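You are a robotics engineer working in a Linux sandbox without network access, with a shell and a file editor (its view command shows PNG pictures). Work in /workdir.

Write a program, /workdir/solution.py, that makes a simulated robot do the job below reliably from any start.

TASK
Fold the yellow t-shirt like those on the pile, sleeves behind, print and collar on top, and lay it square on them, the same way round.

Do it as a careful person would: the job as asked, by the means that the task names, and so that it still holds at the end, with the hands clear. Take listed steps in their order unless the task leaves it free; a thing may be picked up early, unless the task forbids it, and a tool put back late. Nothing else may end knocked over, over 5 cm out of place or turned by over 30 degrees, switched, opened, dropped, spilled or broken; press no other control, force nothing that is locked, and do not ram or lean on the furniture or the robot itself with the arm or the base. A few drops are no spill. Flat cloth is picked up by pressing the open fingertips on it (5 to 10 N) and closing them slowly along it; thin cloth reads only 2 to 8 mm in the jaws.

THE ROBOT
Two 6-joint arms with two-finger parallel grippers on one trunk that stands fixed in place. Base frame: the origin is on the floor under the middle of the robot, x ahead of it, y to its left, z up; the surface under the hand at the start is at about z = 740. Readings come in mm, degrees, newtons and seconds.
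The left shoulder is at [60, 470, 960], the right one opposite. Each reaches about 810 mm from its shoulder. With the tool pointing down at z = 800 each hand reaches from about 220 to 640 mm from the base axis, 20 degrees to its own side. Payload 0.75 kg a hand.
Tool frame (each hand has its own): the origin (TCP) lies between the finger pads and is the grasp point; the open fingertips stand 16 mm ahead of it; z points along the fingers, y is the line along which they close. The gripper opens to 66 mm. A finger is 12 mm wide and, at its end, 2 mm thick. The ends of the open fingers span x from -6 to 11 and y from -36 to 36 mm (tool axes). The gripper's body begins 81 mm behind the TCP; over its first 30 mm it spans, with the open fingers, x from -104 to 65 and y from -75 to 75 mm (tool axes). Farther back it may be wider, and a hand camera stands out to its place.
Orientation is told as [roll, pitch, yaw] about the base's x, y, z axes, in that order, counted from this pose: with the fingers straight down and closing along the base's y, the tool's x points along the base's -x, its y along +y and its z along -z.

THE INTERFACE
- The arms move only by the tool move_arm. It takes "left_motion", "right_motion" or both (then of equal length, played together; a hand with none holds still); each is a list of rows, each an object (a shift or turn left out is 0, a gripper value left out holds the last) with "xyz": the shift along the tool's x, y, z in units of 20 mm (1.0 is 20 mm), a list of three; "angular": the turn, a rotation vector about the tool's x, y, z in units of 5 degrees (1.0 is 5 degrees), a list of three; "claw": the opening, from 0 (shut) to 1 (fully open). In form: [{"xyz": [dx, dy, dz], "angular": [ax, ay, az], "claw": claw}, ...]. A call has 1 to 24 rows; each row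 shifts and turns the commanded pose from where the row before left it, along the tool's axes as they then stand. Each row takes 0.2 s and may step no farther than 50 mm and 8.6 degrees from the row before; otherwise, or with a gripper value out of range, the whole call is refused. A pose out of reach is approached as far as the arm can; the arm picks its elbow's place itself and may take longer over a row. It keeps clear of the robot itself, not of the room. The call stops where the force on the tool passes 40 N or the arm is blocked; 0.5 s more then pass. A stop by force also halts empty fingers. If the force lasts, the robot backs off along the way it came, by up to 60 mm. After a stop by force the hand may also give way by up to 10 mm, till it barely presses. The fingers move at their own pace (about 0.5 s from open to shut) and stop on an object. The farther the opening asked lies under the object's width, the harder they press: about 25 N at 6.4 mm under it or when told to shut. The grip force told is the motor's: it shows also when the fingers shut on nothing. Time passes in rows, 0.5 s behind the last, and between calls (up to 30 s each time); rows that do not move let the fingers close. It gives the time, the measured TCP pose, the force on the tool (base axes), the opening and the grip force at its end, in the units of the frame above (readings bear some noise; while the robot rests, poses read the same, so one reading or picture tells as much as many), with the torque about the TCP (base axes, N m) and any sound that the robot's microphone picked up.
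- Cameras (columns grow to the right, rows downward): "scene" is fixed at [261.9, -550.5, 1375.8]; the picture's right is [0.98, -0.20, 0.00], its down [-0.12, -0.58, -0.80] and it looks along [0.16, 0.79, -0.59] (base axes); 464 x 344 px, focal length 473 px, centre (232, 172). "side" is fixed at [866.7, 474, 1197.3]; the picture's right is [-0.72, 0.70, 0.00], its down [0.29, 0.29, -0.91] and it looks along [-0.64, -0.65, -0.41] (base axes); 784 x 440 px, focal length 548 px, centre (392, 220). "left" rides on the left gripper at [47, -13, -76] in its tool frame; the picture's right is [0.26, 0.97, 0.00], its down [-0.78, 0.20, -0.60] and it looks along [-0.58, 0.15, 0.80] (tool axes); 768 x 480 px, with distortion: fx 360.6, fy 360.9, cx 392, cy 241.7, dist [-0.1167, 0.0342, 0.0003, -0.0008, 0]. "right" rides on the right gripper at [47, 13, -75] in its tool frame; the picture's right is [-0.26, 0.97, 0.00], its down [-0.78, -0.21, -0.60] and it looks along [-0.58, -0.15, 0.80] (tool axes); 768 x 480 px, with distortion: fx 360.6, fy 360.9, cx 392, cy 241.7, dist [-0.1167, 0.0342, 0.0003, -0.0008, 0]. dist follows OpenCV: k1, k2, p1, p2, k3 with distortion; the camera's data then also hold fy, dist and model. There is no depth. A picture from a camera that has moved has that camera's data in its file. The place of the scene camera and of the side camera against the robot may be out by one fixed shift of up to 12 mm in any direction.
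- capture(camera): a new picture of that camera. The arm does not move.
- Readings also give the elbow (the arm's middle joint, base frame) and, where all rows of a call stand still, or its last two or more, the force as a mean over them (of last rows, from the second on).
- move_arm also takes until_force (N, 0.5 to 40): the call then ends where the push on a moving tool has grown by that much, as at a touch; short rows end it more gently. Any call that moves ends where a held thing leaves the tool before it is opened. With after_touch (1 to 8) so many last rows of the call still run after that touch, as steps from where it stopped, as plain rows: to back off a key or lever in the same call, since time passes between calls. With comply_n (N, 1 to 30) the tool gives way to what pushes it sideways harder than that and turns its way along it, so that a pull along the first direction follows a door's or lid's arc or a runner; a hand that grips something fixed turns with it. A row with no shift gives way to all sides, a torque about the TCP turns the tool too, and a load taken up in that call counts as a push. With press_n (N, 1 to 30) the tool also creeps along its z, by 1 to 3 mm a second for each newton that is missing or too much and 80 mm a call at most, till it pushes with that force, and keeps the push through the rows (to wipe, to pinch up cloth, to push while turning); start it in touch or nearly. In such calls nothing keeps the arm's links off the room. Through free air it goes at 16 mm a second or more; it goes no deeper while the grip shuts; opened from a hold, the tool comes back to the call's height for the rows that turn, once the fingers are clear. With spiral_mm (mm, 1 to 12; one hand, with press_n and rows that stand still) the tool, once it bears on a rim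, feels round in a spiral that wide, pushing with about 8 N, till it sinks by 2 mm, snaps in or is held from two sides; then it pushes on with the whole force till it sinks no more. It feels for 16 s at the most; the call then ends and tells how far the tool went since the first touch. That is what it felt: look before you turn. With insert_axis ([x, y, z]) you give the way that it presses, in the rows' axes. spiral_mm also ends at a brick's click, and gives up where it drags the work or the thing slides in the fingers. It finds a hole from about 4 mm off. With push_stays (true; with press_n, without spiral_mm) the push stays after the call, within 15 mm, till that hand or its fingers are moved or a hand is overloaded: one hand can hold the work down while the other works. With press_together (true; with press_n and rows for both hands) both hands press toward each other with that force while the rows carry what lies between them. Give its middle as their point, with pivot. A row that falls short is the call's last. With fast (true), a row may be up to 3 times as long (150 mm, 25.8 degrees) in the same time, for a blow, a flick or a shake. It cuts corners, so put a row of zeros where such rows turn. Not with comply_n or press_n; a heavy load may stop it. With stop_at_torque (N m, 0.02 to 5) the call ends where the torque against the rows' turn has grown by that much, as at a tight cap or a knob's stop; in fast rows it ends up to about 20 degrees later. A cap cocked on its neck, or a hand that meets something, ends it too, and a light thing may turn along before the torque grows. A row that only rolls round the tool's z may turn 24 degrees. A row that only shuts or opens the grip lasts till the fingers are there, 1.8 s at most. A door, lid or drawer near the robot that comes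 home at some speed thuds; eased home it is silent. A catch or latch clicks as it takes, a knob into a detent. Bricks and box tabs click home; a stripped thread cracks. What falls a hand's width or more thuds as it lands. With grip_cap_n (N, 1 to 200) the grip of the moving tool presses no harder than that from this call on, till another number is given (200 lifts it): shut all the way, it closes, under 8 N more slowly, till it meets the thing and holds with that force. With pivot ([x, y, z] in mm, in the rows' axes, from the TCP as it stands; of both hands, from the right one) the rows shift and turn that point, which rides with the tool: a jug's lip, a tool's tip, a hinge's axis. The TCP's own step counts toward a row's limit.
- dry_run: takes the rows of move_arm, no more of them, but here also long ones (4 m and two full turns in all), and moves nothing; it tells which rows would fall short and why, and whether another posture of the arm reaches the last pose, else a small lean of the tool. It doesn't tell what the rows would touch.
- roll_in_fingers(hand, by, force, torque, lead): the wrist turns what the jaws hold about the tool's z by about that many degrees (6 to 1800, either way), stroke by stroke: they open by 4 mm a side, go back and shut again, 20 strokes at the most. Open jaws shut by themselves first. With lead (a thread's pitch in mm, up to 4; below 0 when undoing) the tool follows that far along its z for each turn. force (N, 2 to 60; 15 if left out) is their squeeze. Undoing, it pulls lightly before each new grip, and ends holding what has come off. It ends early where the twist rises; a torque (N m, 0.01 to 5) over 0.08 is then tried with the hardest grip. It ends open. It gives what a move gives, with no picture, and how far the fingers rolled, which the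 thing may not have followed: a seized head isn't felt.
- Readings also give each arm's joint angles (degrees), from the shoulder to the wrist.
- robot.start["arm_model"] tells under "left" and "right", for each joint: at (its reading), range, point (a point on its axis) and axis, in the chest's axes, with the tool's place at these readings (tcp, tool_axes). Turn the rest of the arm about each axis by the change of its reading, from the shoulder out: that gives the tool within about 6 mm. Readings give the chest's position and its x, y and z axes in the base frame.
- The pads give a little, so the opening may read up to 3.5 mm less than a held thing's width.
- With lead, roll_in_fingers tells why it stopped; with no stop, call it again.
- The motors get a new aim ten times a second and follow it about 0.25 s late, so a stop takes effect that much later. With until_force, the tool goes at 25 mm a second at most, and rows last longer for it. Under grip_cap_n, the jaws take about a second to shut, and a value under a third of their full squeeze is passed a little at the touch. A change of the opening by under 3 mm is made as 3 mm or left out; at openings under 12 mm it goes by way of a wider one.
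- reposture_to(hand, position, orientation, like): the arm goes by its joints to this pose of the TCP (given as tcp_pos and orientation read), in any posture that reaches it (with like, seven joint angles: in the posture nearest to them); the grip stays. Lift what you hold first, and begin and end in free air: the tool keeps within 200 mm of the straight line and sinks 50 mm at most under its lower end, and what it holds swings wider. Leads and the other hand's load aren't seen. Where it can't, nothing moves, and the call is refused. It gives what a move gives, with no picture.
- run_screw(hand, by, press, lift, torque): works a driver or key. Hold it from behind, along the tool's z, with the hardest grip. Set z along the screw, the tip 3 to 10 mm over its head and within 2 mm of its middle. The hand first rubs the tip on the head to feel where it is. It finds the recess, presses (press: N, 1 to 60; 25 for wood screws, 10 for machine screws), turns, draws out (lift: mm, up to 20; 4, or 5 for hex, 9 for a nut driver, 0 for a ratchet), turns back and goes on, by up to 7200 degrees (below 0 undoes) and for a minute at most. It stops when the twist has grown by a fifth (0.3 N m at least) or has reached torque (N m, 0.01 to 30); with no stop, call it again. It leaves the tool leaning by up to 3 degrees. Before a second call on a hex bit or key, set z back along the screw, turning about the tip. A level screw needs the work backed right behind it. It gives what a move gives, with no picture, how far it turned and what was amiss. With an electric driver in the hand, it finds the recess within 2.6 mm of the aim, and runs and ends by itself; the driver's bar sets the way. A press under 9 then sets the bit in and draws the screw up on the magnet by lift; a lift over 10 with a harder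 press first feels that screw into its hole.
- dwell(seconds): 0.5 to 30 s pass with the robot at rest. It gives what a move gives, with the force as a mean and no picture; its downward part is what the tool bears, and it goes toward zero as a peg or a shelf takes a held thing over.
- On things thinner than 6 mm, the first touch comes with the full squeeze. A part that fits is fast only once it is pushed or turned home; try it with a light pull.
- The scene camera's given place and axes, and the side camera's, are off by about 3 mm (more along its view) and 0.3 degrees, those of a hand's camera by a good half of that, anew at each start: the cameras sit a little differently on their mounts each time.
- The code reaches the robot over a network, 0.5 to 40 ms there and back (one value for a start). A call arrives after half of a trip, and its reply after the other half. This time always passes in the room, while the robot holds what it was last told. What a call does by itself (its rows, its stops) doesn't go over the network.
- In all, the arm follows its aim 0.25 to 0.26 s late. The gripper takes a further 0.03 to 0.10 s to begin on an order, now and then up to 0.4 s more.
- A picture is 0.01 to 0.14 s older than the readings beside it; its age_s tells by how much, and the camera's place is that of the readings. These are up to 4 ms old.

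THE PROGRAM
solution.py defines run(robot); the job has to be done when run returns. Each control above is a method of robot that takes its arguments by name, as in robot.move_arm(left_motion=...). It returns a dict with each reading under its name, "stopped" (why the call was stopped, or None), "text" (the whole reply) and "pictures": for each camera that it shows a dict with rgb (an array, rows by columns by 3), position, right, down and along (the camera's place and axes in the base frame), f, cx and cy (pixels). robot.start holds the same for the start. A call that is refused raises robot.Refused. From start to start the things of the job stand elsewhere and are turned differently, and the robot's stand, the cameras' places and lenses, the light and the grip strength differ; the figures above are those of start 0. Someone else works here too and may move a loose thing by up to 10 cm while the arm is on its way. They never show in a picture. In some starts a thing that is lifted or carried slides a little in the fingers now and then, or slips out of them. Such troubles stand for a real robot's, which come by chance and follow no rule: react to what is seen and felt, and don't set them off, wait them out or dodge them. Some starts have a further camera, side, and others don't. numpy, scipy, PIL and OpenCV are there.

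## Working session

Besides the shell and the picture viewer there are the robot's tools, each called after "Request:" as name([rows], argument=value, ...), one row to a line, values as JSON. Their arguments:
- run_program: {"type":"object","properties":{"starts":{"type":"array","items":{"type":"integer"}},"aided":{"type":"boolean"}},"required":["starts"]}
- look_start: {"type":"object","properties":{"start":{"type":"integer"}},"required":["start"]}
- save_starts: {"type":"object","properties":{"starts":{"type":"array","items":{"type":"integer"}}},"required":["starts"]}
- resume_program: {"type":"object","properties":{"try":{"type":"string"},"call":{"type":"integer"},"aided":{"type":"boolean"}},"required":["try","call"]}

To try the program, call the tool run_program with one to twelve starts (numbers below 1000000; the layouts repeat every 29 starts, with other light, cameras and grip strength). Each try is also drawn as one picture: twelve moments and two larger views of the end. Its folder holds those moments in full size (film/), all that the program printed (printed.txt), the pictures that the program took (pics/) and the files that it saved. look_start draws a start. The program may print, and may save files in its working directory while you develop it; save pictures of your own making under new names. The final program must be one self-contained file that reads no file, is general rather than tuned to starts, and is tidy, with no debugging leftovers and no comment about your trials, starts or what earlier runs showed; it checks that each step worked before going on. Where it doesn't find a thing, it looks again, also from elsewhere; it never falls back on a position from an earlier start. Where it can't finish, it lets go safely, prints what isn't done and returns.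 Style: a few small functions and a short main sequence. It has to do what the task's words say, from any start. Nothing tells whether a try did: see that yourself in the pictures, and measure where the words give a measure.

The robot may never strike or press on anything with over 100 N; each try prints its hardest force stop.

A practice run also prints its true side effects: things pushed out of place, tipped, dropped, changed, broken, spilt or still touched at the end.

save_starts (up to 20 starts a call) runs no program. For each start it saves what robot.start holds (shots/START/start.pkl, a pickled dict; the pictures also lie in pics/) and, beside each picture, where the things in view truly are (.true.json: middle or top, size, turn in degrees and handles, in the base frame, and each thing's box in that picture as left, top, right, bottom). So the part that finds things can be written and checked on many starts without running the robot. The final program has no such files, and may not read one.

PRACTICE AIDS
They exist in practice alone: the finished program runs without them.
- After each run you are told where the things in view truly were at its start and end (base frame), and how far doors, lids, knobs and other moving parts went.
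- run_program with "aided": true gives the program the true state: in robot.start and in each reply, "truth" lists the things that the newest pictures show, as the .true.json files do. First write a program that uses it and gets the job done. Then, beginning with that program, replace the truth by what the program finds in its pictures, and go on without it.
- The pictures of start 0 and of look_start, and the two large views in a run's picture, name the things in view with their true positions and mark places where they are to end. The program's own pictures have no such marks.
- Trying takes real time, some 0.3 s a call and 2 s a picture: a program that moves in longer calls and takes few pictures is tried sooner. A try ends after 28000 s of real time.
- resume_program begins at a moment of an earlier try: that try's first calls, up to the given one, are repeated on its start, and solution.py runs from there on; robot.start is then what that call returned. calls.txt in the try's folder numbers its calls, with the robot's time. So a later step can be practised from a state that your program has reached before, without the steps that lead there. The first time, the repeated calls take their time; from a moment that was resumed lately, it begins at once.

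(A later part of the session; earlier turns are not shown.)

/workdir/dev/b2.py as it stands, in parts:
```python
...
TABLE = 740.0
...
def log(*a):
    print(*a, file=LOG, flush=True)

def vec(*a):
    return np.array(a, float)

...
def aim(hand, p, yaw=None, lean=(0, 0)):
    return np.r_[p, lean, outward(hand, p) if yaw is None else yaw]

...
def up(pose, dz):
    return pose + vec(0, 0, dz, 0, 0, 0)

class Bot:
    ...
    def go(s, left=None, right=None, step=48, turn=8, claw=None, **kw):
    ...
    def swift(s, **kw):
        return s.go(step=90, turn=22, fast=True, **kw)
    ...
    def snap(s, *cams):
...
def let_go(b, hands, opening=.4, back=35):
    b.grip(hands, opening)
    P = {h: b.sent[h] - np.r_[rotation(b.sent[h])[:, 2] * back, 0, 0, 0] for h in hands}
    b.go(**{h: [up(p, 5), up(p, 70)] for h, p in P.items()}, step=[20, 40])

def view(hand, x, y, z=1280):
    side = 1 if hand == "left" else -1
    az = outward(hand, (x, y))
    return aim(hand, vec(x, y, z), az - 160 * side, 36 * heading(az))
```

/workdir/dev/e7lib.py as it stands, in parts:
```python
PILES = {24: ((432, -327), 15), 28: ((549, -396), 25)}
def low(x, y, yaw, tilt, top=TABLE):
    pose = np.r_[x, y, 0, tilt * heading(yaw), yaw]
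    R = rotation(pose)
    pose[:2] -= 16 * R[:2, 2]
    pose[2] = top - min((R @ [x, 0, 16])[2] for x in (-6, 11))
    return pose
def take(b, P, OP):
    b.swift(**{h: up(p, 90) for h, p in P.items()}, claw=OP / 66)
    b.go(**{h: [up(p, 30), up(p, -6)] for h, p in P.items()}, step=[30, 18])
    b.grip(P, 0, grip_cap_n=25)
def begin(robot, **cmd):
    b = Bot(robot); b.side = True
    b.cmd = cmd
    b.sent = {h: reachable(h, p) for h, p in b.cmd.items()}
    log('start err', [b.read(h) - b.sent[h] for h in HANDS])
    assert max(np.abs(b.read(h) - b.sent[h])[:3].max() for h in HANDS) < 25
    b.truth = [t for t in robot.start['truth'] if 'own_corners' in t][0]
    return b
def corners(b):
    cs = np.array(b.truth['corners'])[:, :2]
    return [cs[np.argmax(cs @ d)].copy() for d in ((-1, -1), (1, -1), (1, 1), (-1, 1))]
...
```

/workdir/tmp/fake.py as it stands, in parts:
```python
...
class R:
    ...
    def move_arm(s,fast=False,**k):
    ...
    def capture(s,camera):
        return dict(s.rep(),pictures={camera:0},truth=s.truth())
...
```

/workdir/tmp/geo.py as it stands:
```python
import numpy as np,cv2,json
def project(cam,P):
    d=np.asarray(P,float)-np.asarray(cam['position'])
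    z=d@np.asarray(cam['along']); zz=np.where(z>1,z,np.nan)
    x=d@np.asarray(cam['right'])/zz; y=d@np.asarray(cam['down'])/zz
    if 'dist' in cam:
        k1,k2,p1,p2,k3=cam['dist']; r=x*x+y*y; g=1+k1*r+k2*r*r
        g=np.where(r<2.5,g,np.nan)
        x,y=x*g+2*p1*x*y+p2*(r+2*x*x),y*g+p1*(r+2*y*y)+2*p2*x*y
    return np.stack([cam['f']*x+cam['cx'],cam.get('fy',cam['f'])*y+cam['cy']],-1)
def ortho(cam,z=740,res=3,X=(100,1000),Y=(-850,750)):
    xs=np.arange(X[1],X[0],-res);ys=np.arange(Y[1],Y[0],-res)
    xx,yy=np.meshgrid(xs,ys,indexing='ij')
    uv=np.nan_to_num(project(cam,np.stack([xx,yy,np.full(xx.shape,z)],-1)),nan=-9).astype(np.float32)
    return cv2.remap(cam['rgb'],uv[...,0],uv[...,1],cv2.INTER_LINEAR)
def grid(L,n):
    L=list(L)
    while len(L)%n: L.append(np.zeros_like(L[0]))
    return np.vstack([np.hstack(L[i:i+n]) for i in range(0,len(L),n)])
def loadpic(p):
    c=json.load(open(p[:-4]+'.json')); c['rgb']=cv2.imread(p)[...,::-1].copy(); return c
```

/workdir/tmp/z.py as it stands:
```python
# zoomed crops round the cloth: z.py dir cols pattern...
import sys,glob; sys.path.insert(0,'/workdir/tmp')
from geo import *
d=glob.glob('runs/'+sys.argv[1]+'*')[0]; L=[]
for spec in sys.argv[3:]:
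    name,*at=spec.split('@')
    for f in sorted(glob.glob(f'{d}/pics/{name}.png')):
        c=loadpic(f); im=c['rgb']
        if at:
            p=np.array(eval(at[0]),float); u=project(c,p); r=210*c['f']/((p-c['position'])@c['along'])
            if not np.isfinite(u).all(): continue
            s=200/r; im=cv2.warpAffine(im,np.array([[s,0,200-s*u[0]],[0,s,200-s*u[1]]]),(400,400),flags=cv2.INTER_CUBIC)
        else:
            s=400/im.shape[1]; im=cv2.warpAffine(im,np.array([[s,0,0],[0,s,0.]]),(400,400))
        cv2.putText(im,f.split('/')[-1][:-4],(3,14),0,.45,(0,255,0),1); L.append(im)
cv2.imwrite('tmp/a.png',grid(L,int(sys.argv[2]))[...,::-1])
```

View /workdir/tmp/a.png

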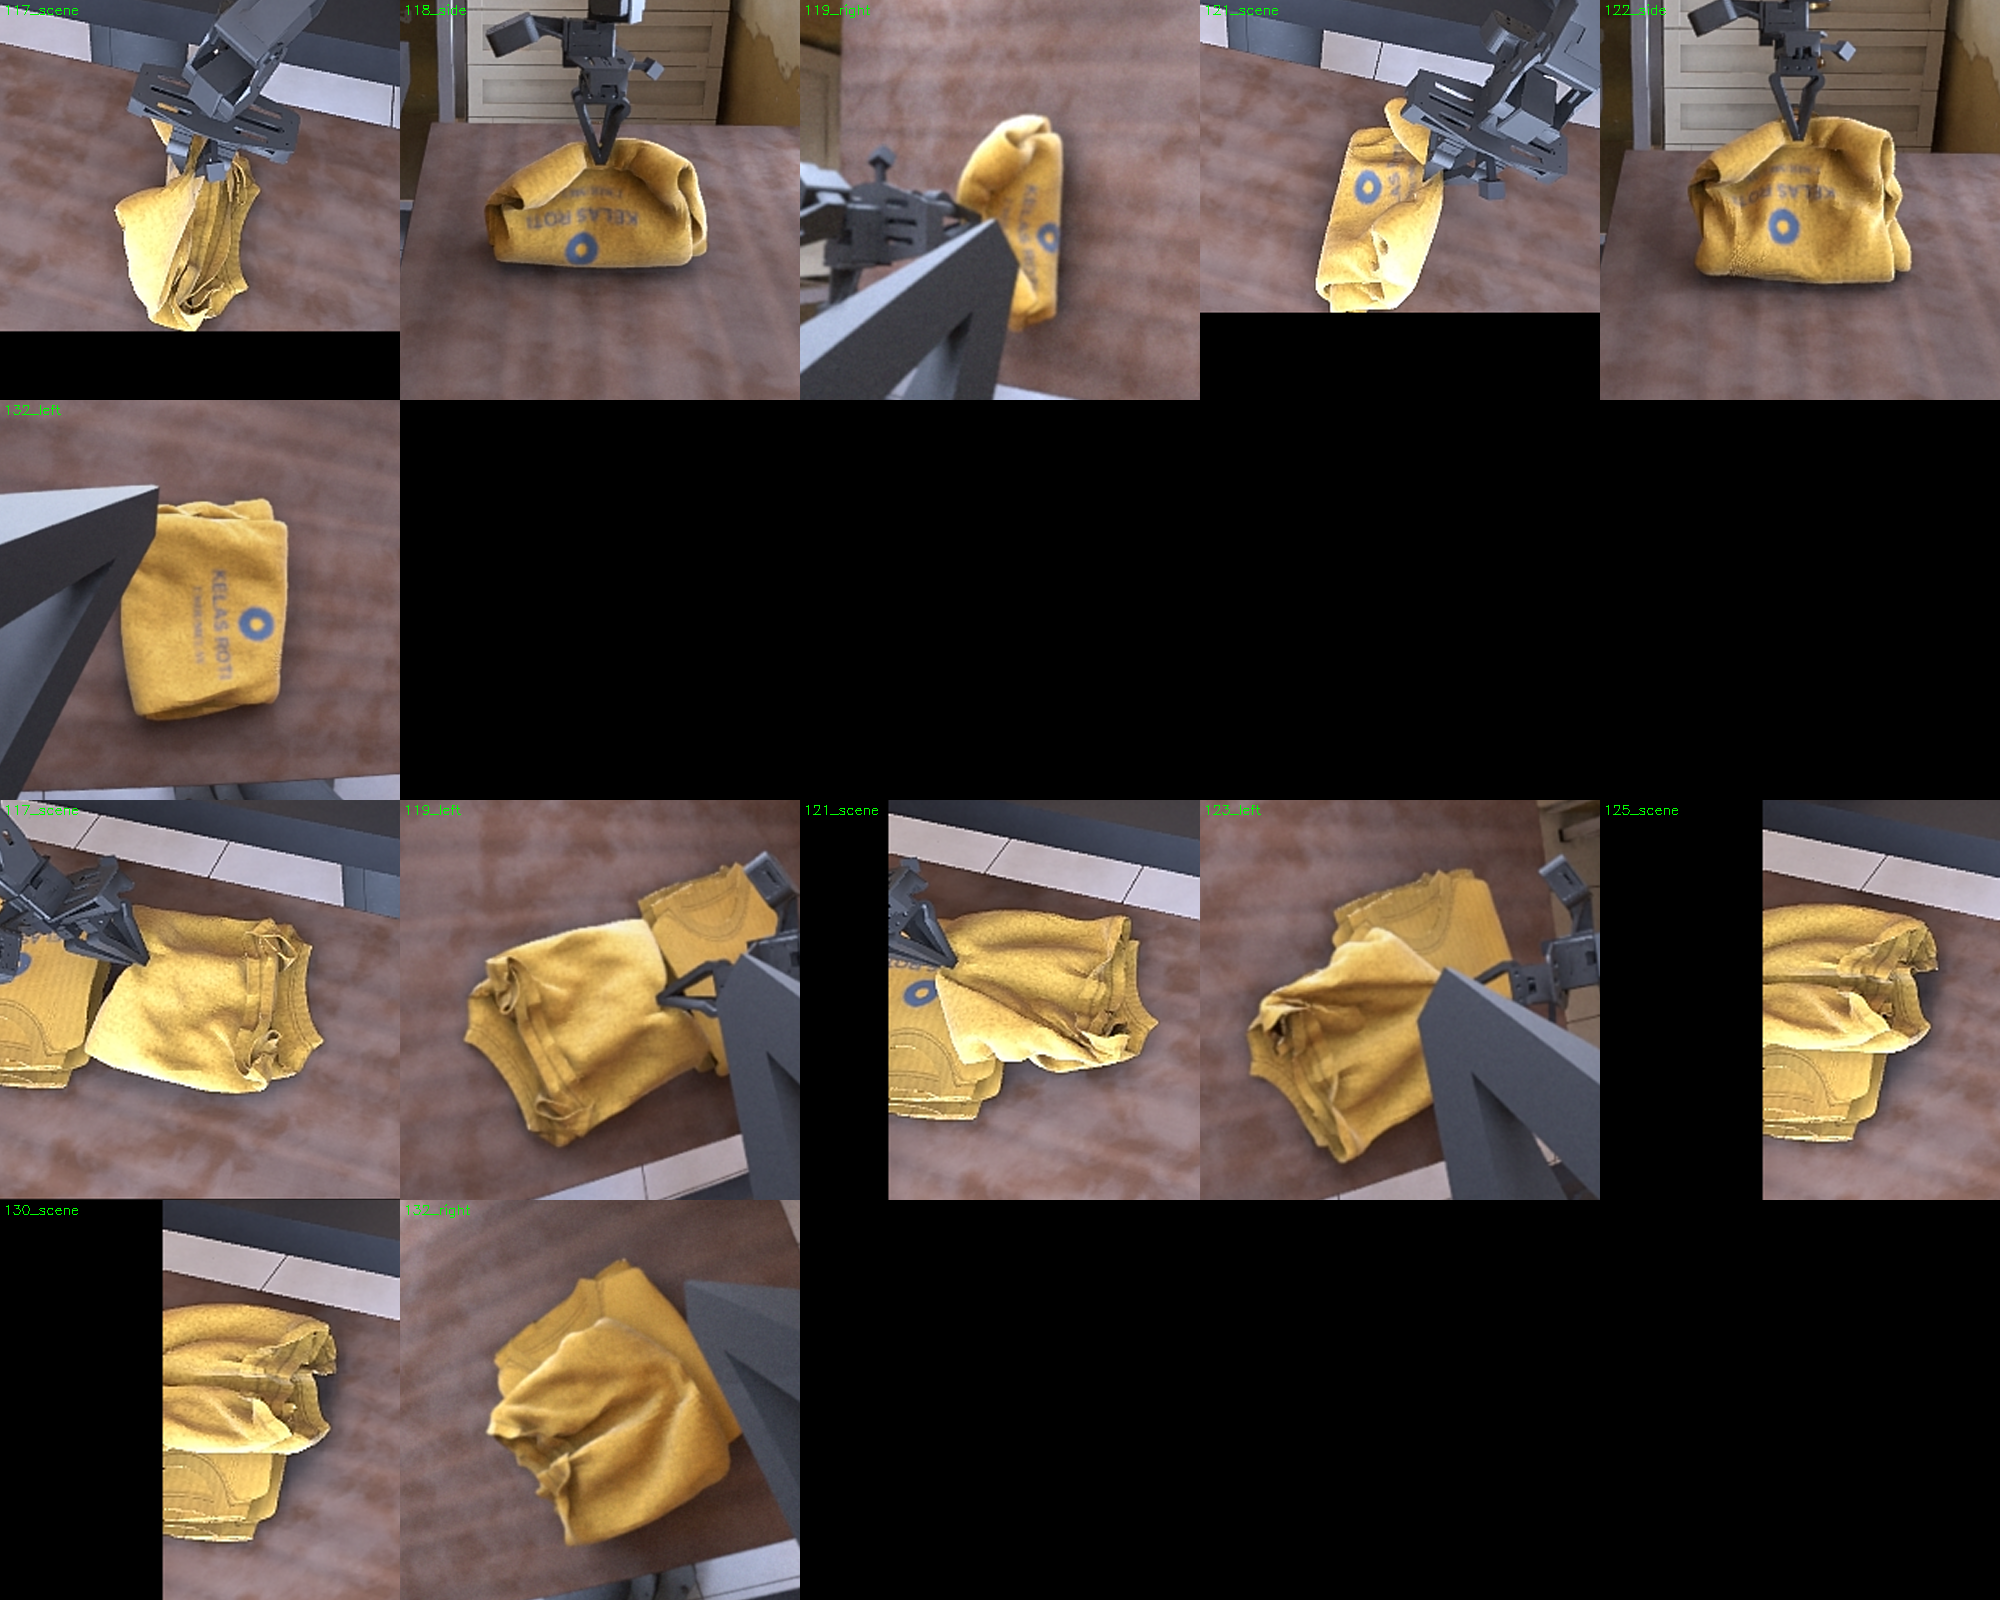

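```bash
cd /workdir && grep -v "capture\] ('left\|capture\] ('right" runs/015_start24/log.txt | cut -c1-330 | grep -v "^\[move_arm.*None \[\]$"; grep -v "capture\] ('left\|capture\] ('right" runs/016_start24/log.txt | cut -c1-230 | grep -v "^\[move_arm.*None \[\]$"
```

```text
start err [array([-2.7,  1.5, -3.2, -1. ,  0.6,  0.4]), array([-4.3,  2.4, -2.4, -1.4,  0.3,  0. ])]
    left 6 cmd [ 424.   34.  846.    0.    0. -180.] err [-5.  9. -2. -0.  1. -1.] F [-7.8, 10.0, -1.0] w 51.5 0.0
    left 6 cmd [ 424.   34.  750.    0.    0. -180.] err [ 1.  2. 12.  1.  0. -0.] F [-3.3, 3.8, 13.4] w 49.2 1.8
    left 1 cmd [ 424.   34.  750.    0.    0. -180.] err [ 3.  2. 11.  1. -0. -0.] F [2.5, -3.0, 12.8] w 6.5 27.7
    left 7 cmd [ 424.  168.  880.    0.  -10. -180.] err [-4.  2. -9. -1.  1. -0.] F [6.6, -5.3, -1.6] w 6.2 27.3
[capture] ('scene', 'side') {'centre': [425.0, 162.0, 796.0], 'corners': [[319.0, 222.0, 743.0], [346.0, 103.0, 848.0], [526.0, 137.0, 801.0], [538.0, 204.0, 760.0]], 'top_z': 888.0, 'own_corners': [[506.0, 212.0, 775.0], [388.0, 223.0, 759.0], [481.0, 153.0, 757.0], [394.0, 161.0, 783.0]], 'lies_open': 0.14, 'neck': [418.0, 229
    left 4 cmd [ 424.  278.  880.    0.  -20. -180.] err [-5. -0. -4. -1.  1. -0.] F [5.4, -2.6, -2.6] w 6.2 26.8
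[capture] ('scene', 'side') {'centre': [427.0, 238.0, 803.0], 'corners': [[315.0, 267.0, 816.0], [318.0, 191.0, 764.0], [517.0, 187.0, 753.0], [523.0, 274.0, 836.0]], 'top_z': 892.0, 'own_corners': [[512.0, 239.0, 748.0], [395.0, 236.0, 744.0], [480.0, 205.0, 779.0], [394.0, 245.0, 786.0]], 'lies_open': 0.13, 'neck': [421.0, 235
[move_arm real 7.8 t=112.2] stop=None ['left hand out of reach, approached as far as the arm can: row 1 (row 1: joint 6 at its end (1 is at the shoulder); short by 28.0 mm and 1.0 degrees)']
    left 7 cmd [ 424.  468.  780.    0.  -25. -180.] err [  -6. -187.   95.   -1.    6.   -0.] F [4.8, -2.6, -2.2] w 6.2 26.8
[capture] ('scene', 'side') {'centre': [426.0, 240.0, 803.0], 'corners': [[314.0, 269.0, 815.0], [318.0, 191.0, 765.0], [517.0, 187.0, 754.0], [522.0, 275.0, 837.0]], 'top_z': 892.0, 'own_corners': [[512.0, 240.0, 748.0], [395.0, 236.0, 744.0], [480.0, 206.0, 779.0], [393.0, 247.0, 786.0]], 'lies_open': 0.12, 'neck': [421.0, 235
    left 1 cmd [ 418.  281.  875.   -1.  -19. -180.] err [ 0.  0. -0.  0.  0. -0.] F [1.1, 0.2, 1.0] w 33.2 0.0
    left 4 cmd [ 419.  292.  978.   -1.  -19. -180.] err [-4.  3. -6. -1.  0. -0.] F [-0.9, 0.1, -3.3] w 33.2 0.1
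    left 3 cmd [ 430.  300. 1200.   33.  -15. -185.] err [-0.  4. -4. -1.  0.  1.] F [-0.4, 0.4, -4.2] w 66.0 0.0
[capture] ('scene', 'side') {'centre': [423.0, 251.0, 758.0], 'corners': [[305.0, 329.0, 759.0], [318.0, 183.0, 755.0], [541.0, 208.0, 749.0], [513.0, 353.0, 768.0]], 'top_z': 790.0, 'own_corners': [[512.0, 239.0, 743.0], [395.0, 235.0, 744.0], [480.0, 202.0, 775.0], [394.0, 236.0, 754.0]], 'lies_open': 0.22, 'neck': [421.0, 234
start err [array([-2.7,  1.5, -3.2, -1. ,  0.6,  0.4]), array([-4.3,  2.4, -2.4, -1.4,  0.3,  0. ])]
    right 9 cmd [420.  34. 848.  15.   1.   0.] err [-3.  1.  8. -0.  0.  1.] F [-7.8, -13.5, 0.8] w 48.8 0.0
    right 6 cmd [420.  34. 752.  14.   0.   0.] err [-2.  3. 12. -0.  0.  0.] F [-2.6, -5.6, 3.8] w 48.8 0.0
    right 1 cmd [420.  34. 752.  14.   0.   0.] err [-3.  3. 10.  0.  0.  0.] F [-7.8, -12.7, 4.0] w 4.0 25.5
    right 9 cmd [ 424. -170.  845.    0.   35.    0.] err [-2.  4. -0. -1.  0.  0.] F [6.4, 4.2, -3.6] w 4.0 24.4
[capture] ('scene', 'side') {'centre': [401.0, -109.0, 775.0], 'corners': [[268.0, -55.0, 745.0], [362.0, -226.0, 808.0], [503.0, -184.0, 779.0], [447.0, 18.0, 741.0]], 'top_z': 850.0, 'own_corners': [[454.0, -22.0, 774.0], [329.0
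    right 4 cmd [ 424. -290.  840.    0.   35.    0.] err [-3.  6.  2. -1.  1.  0.] F [6.1, 2.2, -4.0] w 4.0 24.6
[capture] ('scene', 'side') {'centre': [389.0, -208.0, 782.0], 'corners': [[260.0, -155.0, 766.0], [335.0, -320.0, 800.0], [497.0, -220.0, 792.0], [414.0, -80.0, 741.0]], 'top_z': 846.0, 'own_corners': [[405.0, -93.0, 771.0], [315
    right 4 cmd [ 424. -425.  810.    0.   30.    0.] err [-4.  8.  6. -0.  2.  0.] F [-4.7, 1.7, 1.6] w 4.0 24.7
[capture] ('scene', 'side') {'centre': [396.0, -322.0, 797.0], 'corners': [[286.0, -238.0, 780.0], [321.0, -418.0, 786.0], [504.0, -358.0, 792.0], [425.0, -188.0, 782.0]], 'top_z': 834.0, 'own_corners': [[424.0, -200.0, 804.0], [3
    right 1 cmd [ 424. -425.  810.    0.   30.    0.] err [-5.  7.  6. -0.  1.  1.] F [-3.2, 1.7, 1.3] w 33.0 0.1
    right 4 cmd [ 424. -442.  910.    0.   30.    0.] err [-6.  9. -5. -1.  2.  1.] F [-0.7, 0.9, -3.6] w 33.0 0.1
    right 9 cmd [ 430. -400. 1200.   35.    7.  171.] err [-3. -5. -5. -1.  1. -1.] F [-0.6, -0.9, -3.7] w 66.0 0.1
[capture] ('scene', 'side') {'centre': [396.0, -321.0, 797.0], 'corners': [[286.0, -238.0, 775.0], [321.0, -418.0, 786.0], [504.0, -358.0, 793.0], [439.0, -193.0, 809.0]], 'top_z': 830.0, 'own_corners': [[426.0, -197.0, 801.0], [3
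```

```bash
cd /workdir && cat > dev/e8.py <<'E'

def piles(b):
    r = b.r.capture(camera='right'); r2 = b.r.capture(camera='left')
    log('piles', [(t['centre'], t['yaw']) for t in r['truth'] + r2['truth'] if 'size' in t])

def run(robot):
    b = begin(robot, left=view('left', 450, 170), right=view('right', 430, -200, 1240))
    see = lambda: b.snap('scene', 'side')
    pc, pa = PILES[24]; pc = vec(*pc)
    p = low(*pc, -20, 0, 781)
    b.swift(right=up(p, 90), claw=1)
    b.go(right=[up(p, 30), up(p, -4)], step=[30, 18])
    b.go(right=up(p, -4) + (0, 0, 0, 0, 0, 45), turn=5)
    piles(b)
    b.go(right=up(p, -4) + (0, -50, 0, 0, 0, 45), step=15)
    b.go(right=up(p, 100) + (0, -50, 0, 0, 0, 45))
    b.swift(right=view('right', 430, -400, 1240))
    piles(b)
    N, F, _, _ = corners(b)
    m = (N + F) / 2
    P = dict(left=low(m[0], m[1] + 8, 0, 8))
    take(b, P, 44)
    L = lambda y, z, lean=0: aim('left', vec(m[0], m[1] + y, TABLE + z), 0, (0, lean))
    b.go(left=[L(40, 80), L(150, 150, -10), L(260, 170, -20), L(340, 150, -25)], step=35)
    see()
    b.go(left=[L(410, 90, -30), L(460, 40, -30)], step=35)
    see()
    let_go(b, ['left'], .5)
    b.swift(left=view('left', 430, 380, 1200), claw=1)
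    see(); b.snap('left')
E
cat dev/b2.py dev/e7lib.py dev/e8.py > solution.py
```

```text
(no output)
```

Request:
resume_program(try="013_start24", call=92, aided=true)

```text
start 24: the program ran to its end; ended at 130 s after 25 calls; force stops 0; side effects: none; picture: runs/017_start24/film.png
truly, at the start (base frame, mm): yellow t-shirt middle [466.0, 291.0, 777.0], its own corners (two of the hem, then the upper outer ends) [[439.0, 329.0, 741.0], [477.0, 296.0, 742.0], [448.0, 187.0, 741.0], [444.0, 255.0, 741.0]], the middle of its top edge [460.0, 258.0, 801.0], 16% lying open; folded yellow t-shirt middle [432.0, -327.0, 771.0], turned -75.0 degrees; folded yellow t-shirt middle [442.0, -314.0, 750.0], turned -77.0 degrees
truly, at the end (base frame, mm): yellow t-shirt middle [423.0, 389.0, 753.0], its own corners (two of the hem, then the upper outer ends) [[503.0, 284.0, 742.0], [376.0, 289.0, 743.0], [477.0, 344.0, 757.0], [389.0, 384.0, 745.0]], the middle of its top edge [408.0, 269.0, 742.0], 28% lying open
```

```bash
cd /workdir; cat > tmp/lg.sh <<'E'
grep -v "capture\] ('left\|capture\] ('right" runs/$1*/log.txt | cut -c1-${2:-200} | grep -v "^\[move_arm.*None \[\]$"
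E
sh tmp/lg.sh 017; ls runs/017_start24/pics/*.png | xargs -n1 basename | tr '\n' ' '; python tmp/z.py 017 4 '12[0-2]*@430,-350,780' '12[7-9]*side@425,300,830' '13*@425,350,770'
```

```text
start err [array([-2.7,  1.5, -3.2, -1. ,  0.6,  0.4]), array([-4.3,  2.4, -2.4, -1.4,  0.3,  0. ])]
    right 10 cmd [ 432. -327.  887.    0.    0.  -20.] err [-1.  6. 10.  0.  1.  1.] F [0.9, 0.3, 3.5] w 65.8 0.0
    right 5 cmd [ 432. -327.  793.    0.    0.  -20.] err [-1.  5. 10.  0.  1.  1.] F [1.7, 1.2, 2.6] w 65.8 0.0
    right 10 cmd [ 432. -327.  793.    0.    0.   25.] err [-2.  4.  6. -0.  1. -0.] F [-1.1, -0.6, 1.9] w 65.8 0.1
piles [([432.0, -327.0, 771.0], -75.0), ([442.0, -314.0, 750.0], -77.0), ([432.0, -327.0, 771.0], -75.0), ([442.0, -314.0, 750.0], -77.0)]
    right 4 cmd [ 432. -377.  793.    0.    0.   25.] err [-3. 12.  3. -0.  1.  1.] F [5.2, 2.5, -2.4] w 66.0 0.8
    right 3 cmd [ 432. -377.  897.    0.    0.   25.] err [-7.  6. -4. -1.  1.  1.] F [-0.7, 0.4, -3.7] w 65.8 0.1
    right 7 cmd [ 430. -400. 1240.   35.    7.  171.] err [-3. -3. -0. -1.  1.  0.] F [-1.5, 0.9, -4.2] w 65.8 0.0
piles []
    left 10 cmd [422.  26. 847.   8.   0.   0.] err [-3.  6. -3. -1.  1. -1.] F [-6.3, 9.5, 0.4] w 44.5 0.0
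    left 6 cmd [422.  26. 751.   8.   0.   0.] err [-2.  3. 10.  0.  0. -0.] F [-5.6, 8.7, 13.6] w 44.8 0.9
    left 1 cmd [422.  26. 751.   8.   0.   0.] err [ 2.  3.  9.  1.  0. -0.] F [-1.9, 5.1, 10.8] w 5.0 25.4
    left 14 cmd [424. 358. 890.   0. -25.   0.] err [-1. -0. -0. -1.  1. -0.] F [4.4, -0.7, -1.0] w 5.0 24.4
[capture] ('scene', 'side') {'centre': [425.0, 320.0, 801.0], 'corners': [[315.0, 247.0, 744.0], [506.0, 243.0, 762.0], [531.0, 350.0, 808.0], [325.0, 375.0, 844.0]], 'top_z': 896.0, 'own_corners': [[
    left 6 cmd [424. 478. 780.   0. -30.   0.] err [-6. -3.  1. -1. -0. -0.] F [-5.3, -2.7, 2.2] w 5.0 25.0
[capture] ('scene', 'side') {'centre': [423.0, 386.0, 757.0], 'corners': [[314.0, 468.0, 772.0], [314.0, 282.0, 752.0], [533.0, 293.0, 742.0], [509.0, 459.0, 805.0]], 'top_z': 813.0, 'own_corners': [[
    left 1 cmd [424. 478. 780.   0. -30.   0.] err [-6. -3.  0. -1.  0. -0.] F [2.2, 0.3, -2.4] w 33.0 0.1
    left 4 cmd [424. 496. 880.   0. -30.   0.] err [-7. -4. -6. -2. -1. -0.] F [-0.4, -0.8, -4.1] w 33.0 0.0
    left 9 cmd [ 430.  380. 1200.   35.   -9. -174.] err [-1.  3. -8. -2. -0.  0.] F [-0.6, -0.2, -3.4] w 66.0 0.1
[capture] ('scene', 'side') {'centre': [423.0, 389.0, 753.0], 'corners': [[311.0, 483.0, 754.0], [314.0, 280.0, 754.0], [533.0, 293.0, 742.0], [526.0, 482.0, 769.0]], 'top_z': 787.0, 'own_corners': [[
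111_right.png 116_right.png 117_left.png 121_right.png 122_left.png 129_scene.png 130_side.png 132_scene.png 133_side.png 137_scene.png 138_side.png 139_left.png 
```

View /workdir/tmp/a.png

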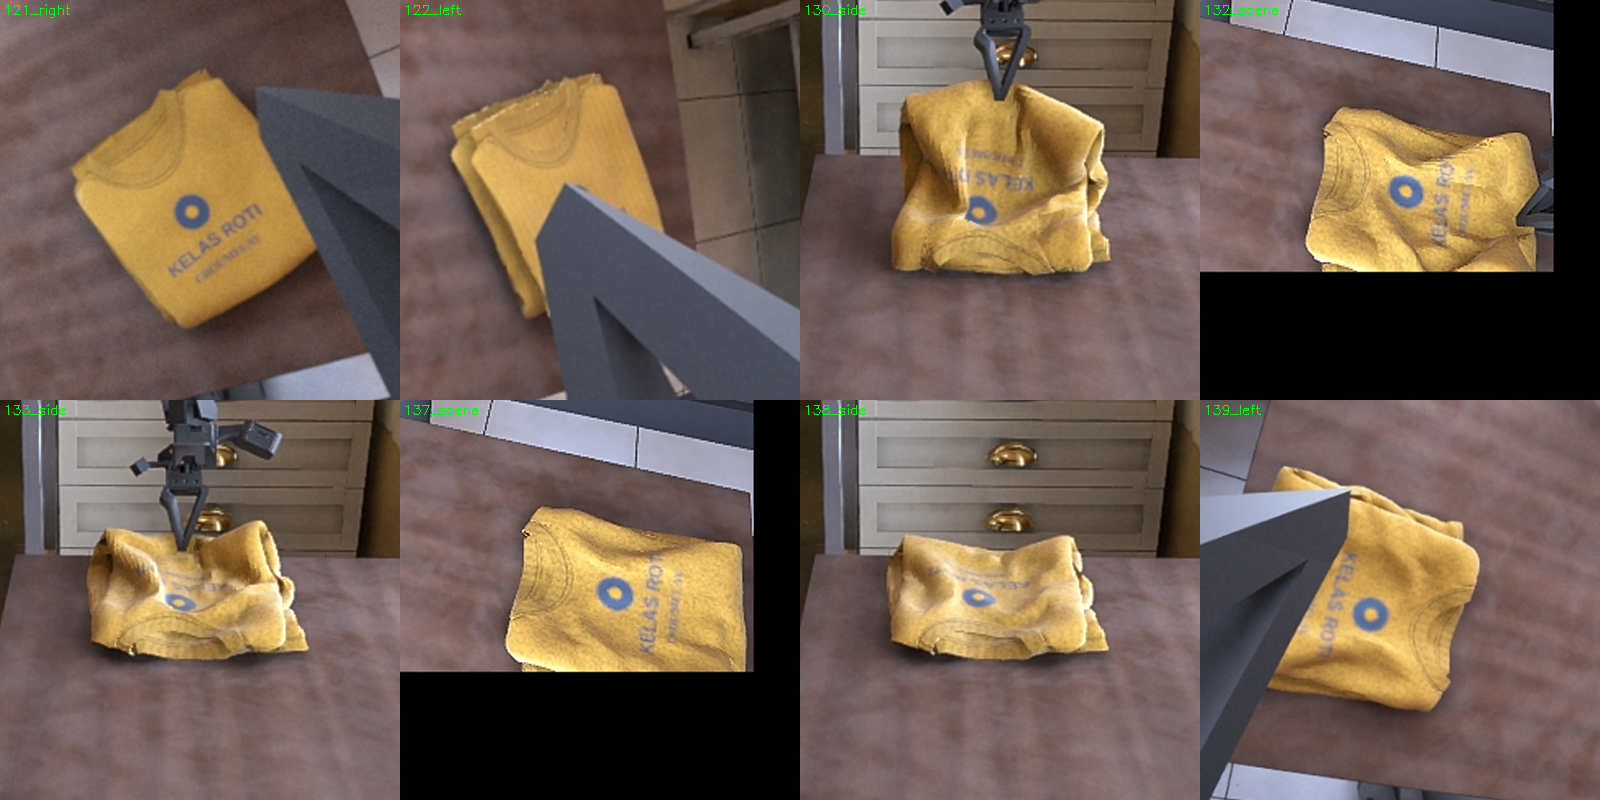

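```bash
cd /workdir; ls; ls dev tmp runs | head -120; cat dev/b2.py
```

```text
dev
pics
runs
shots
solution.py
start0
tmp
dev:
b2.py
base.py
e1.py
e2.py
e3.py
e4.py
e5.py
e6.py
e7.py
e7lib.py
e8.py
see.py

runs:
002_start1
004_start1
005_start11
005_start18
005_start21
005_start24
005_start3
005_start9
006_start11
006_start18
006_start21
006_start9
007_start10
007_start11
007_start14
007_start18
007_start21
007_start24
007_start28
007_start3
007_start5
007_start6
007_start7
007_start9
008_start10
008_start11
008_start14
008_start18
008_start21
008_start24
008_start28
008_start3
008_start5
008_start6
008_start7
008_start9
009_start10
009_start11
009_start14
009_start18
009_start21
009_start24
009_start28
009_start3
009_start5
009_start6
009_start7
009_start9
010_start24
011_start24
012_start28
013_start24
014_start24
015_start24
016_start24
017_start24

tmp:
a.png
b.png
ba.py
c1.py
fake.py
geo.py
h.py
l
lg.sh
log.txt
m.py
m2.py
m3.py
m4.py
m5.py
o.png
p.py
p2.py
sc.png
sd.png
sheet.py
st.py
z.py
import time
import cv2
import numpy as np
from scipy.spatial.transform import Rotation as Rot

DOWN = np.diag([-1.0, 1.0, -1.0])
HANDS = ("left", "right")
TABLE = 740.0
SHOULDER = {"left": np.array([60., 470, 960]), "right": np.array([60., -470, 960])}
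LOG = open("log.txt", "w")
np.set_printoptions(suppress=True, precision=1, linewidth=200)
def log(*a):
    print(*a, file=LOG, flush=True)

def vec(*a):
    return np.array(a, float)

def unit(v):
    return v / (np.linalg.norm(v) + 1e-9)

def bearing(v):
    return np.degrees(np.arctan2(v[1], v[0]))

def heading(a):
    return vec(np.cos(np.radians(a)), np.sin(np.radians(a)))

def wrap(a, period=360):
    return (a + period / 2) % period - period / 2

def rotation(pose):
    lean = Rot.from_rotvec([pose[4], -pose[3], 0], degrees=True)
    return (lean * Rot.from_euler("z", pose[5], degrees=True)).as_matrix() @ DOWN

def slack(hand, p, lean):
    """how far inside the arm's range the tool is at p, for each of these leans"""
    lean = np.radians(np.atleast_2d(lean))
    tilt = np.linalg.norm(lean, axis=1)
    z = np.c_[lean * np.sinc(tilt / np.pi)[:, None], -np.cos(tilt)]
    d = p - 200 * z - SHOULDER[hand]
    r, span = np.hypot(d[:, 0], d[:, 1]), np.linalg.norm(d, axis=1)
    phi, bend = np.arctan2(r, d[:, 2]), np.arccos(np.minimum(span / 606, 1))
    fore = np.c_[d[:, :2] * (np.sin(phi + bend) / r)[:, None], np.cos(phi + bend)]
    wrist = np.degrees(np.arccos(np.clip((fore * z).sum(1), -1, 1)))
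    return np.min([595 - span, 2 * (78.8 - np.degrees(phi - bend)), 2 * (120 - wrist)], axis=0)

def outward(hand, p):
    return bearing(np.asarray(p)[:2] - SHOULDER[hand][:2])

def aim(hand, p, yaw=None, lean=(0, 0)):
    return np.r_[p, lean, outward(hand, p) if yaw is None else yaw]

def reachable(hand, pose):
    """the pose, leaning away from the shoulder as far as the arm needs"""
    leans = np.linspace(pose[3:5], 110 * heading(outward(hand, pose)), 220)
    s = slack(hand, pose[:3], leans)
    return np.r_[pose[:3], leans[np.minimum(s, 0).argmax()], pose[5]]

def level(hand, p, close):
    """a pose at p with level fingertips that close as nearly as possible along the given bearing"""
    az = outward(hand, p)
    bias = -25 if hand == 'left' else 25
    rel = wrap(close + 90 - az - bias, 180) + bias
    for cut in range(0, 120, 5):
        yaw = az + np.sign(rel) * max(abs(rel) - cut, 0)
        for tilt in range(0, 47, 2):
            pose = np.r_[p, tilt * heading(yaw), yaw]
            if slack(hand, p, pose[3:5])[0] >= 0:
                return pose
    log("UNREACHABLE level", hand, p)
    return np.r_[p, 46 * heading(az), az]

def up(pose, dz):
    return pose + vec(0, 0, dz, 0, 0, 0)

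class Bot:
    def __init__(s, robot):
        s.r = robot
        s.last = robot.start
        s.cmd = {h: s.read(h) for h in HANDS}
        s.sent = dict(s.cmd)
        s.truth = s.pile = None
    def read(s, h):
        p = vec(*s.last[h + "_tcp_pos"])
        R = Rot.from_euler("xyz", s.last[h + "_orientation"], degrees=True).as_matrix() @ DOWN
        lean = unit(R[:2, 2]) * np.degrees(np.arccos(np.clip(-R[2, 2], -1, 1)))
        rest = rotation(np.r_[p, lean, 0]).T @ R
        az = outward(h, p)
        return np.r_[p, lean, az + wrap(-bearing(rest[:, 0]) - az)]
    def go(s, left=None, right=None, step=48, turn=8, claw=None, **kw):
        T = {h: [s.cmd[h], *np.atleast_2d(t)] for h, t in zip(HANDS, (left, right)) if t is not None}
        rows = {h: [] for h in T}
        for i in range(1, max(map(len, T.values()))):
            legs = {h: (t[min(i, len(t)) - 1], t[min(i, len(t) - 1)]) for h, t in T.items()}
            st = step[i - 1] if isinstance(step, list) else step
            P = {h: np.array([reachable(h, p) for p in np.linspace(a, b, 13)]) for h, (a, b) in legs.items()}
            for h in T: P[h][0] = s.sent[h]; s.sent[h] = P[h][-1]
            cost = np.max([np.maximum(np.linalg.norm(d[:, :3], axis=1) / st, [np.degrees(Rot.from_matrix(rotation(p).T @ rotation(q)).magnitude()) / turn for p, q in zip(P[h], P[h][1:])]) for h in T for d in [np.diff(P[h], axis=0)]], axis=0)
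            t = np.r_[0, np.cumsum(cost + 1e-6)]
            for h in T:
                Q = np.array([np.interp(np.linspace(0, t[-1], int(t[-1]) + 2), t, col) for col in P[h].T]).T
                for p, q in zip(Q, Q[1:]):
                    R = rotation(p)
                    row = {"xyz": list(R.T @ (q - p)[:3] / 20), "angular": list(Rot.from_matrix(R.T @ rotation(q)).as_rotvec(degrees=True) / 5)}
                    if claw is not None: row["claw"] = claw[h] if isinstance(claw, dict) else claw
                    rows[h].append(row)
        for h in T: s.cmd[h] = T[h][-1].copy()
        n = len(next(iter(rows.values())))
        for i in range(0, n, 24):
            s.call("move_arm", **{h + "_motion": rows[h][i:i + 24] for h in T}, **kw)
            if s.last["stopped"] or "out of reach" in s.last["text"]:
                for h in T: s.cmd[h] = s.sent[h] = s.read(h)
                return False
        return True
    def swift(s, **kw):
        return s.go(step=90, turn=22, fast=True, **kw)
    def grip(s, hands, claw, **kw):
        s.call("move_arm", **{h + "_motion": [{"claw": claw}] for h in hands}, **kw)
    def call(s, name, **kw):
        t = time.time()
        s.last = L = getattr(s.r, name)(**kw)
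        log(f"[{name} real {time.time()-t:.1f} t={L['t']}] stop={L['stopped']}", [l for l in L['text'].split('\n') if ':' not in l[:32] and 'joints allow' not in l])
        for h in HANDS:
            if h + "_motion" in kw:
                log("   ", h, len(kw[h + "_motion"]), "cmd", s.sent[h].round(), "err", (s.read(h) - s.sent[h]).round(), "F", L[h + "_force"], "w", L[h + "_gripper_width"], L[h + "_gripper_force"])
        return L
    def snap(s, *cams):
        out = []
        for c in cams:
            if c not in s.r.start["pictures"] and c == "side" and not s.side: continue
            r = s.r.capture(camera=c)
            out.append(r["pictures"][c])
            for t in r.get("truth") or []:
                if "own_corners" in t: s.truth = t
                elif "size" in t and t["centre"][2] > 760: s.pile = t
            if not any('own_corners' in t for t in r.get('truth') or []): log('no truth in', c)
        if s.truth: log("[capture]", cams, {k: v for k, v in s.truth.items() if k not in ("name", "box")})
        return out
    side = False

def pinch(b, spots, opening=40, top=TABLE, lift=40):
    """spots: hand -> (place of the inner fingertip, bearing towards the other one)"""
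    P = {}
    for h, (q, out) in spots.items():
        pose = level(h, np.r_[q + heading(out) * opening / 2, top + 16], out)
        c = heading(pose[5] + 90)
        k = c @ heading(out)
        mid = q + (c * np.sign(k) if abs(k) > .3 else 0) * opening / 2
        R = rotation(pose)
        pose[:2] = mid - 16 * R[:2, 2]
        pose[2] = top - min((R @ [x, 0, 16])[2] for x in (-6, 11))
        P[h] = pose
        log("pinch", h, q, out, "close", wrap(pose[5] + 90 - out, 180))
    b.swift(**{h: up(p, 90) for h, p in P.items()}, claw=opening / 66)
    b.go(**{h: [up(p, 30), up(p, -6)] for h, p in P.items()}, step=[30, 18])
    b.grip(P, 0, grip_cap_n=25)
    if lift: b.go(**{h: up(p, lift) for h, p in P.items()}, step=25)
    return P

def let_go(b, hands, opening=.4, back=35):
    b.grip(hands, opening)
    P = {h: b.sent[h] - np.r_[rotation(b.sent[h])[:, 2] * back, 0, 0, 0] for h in hands}
    b.go(**{h: [up(p, 5), up(p, 70)] for h, p in P.items()}, step=[20, 40])

def view(hand, x, y, z=1280):
    side = 1 if hand == "left" else -1
    az = outward(hand, (x, y))
    return aim(hand, vec(x, y, z), az - 160 * side, 36 * heading(az))
```

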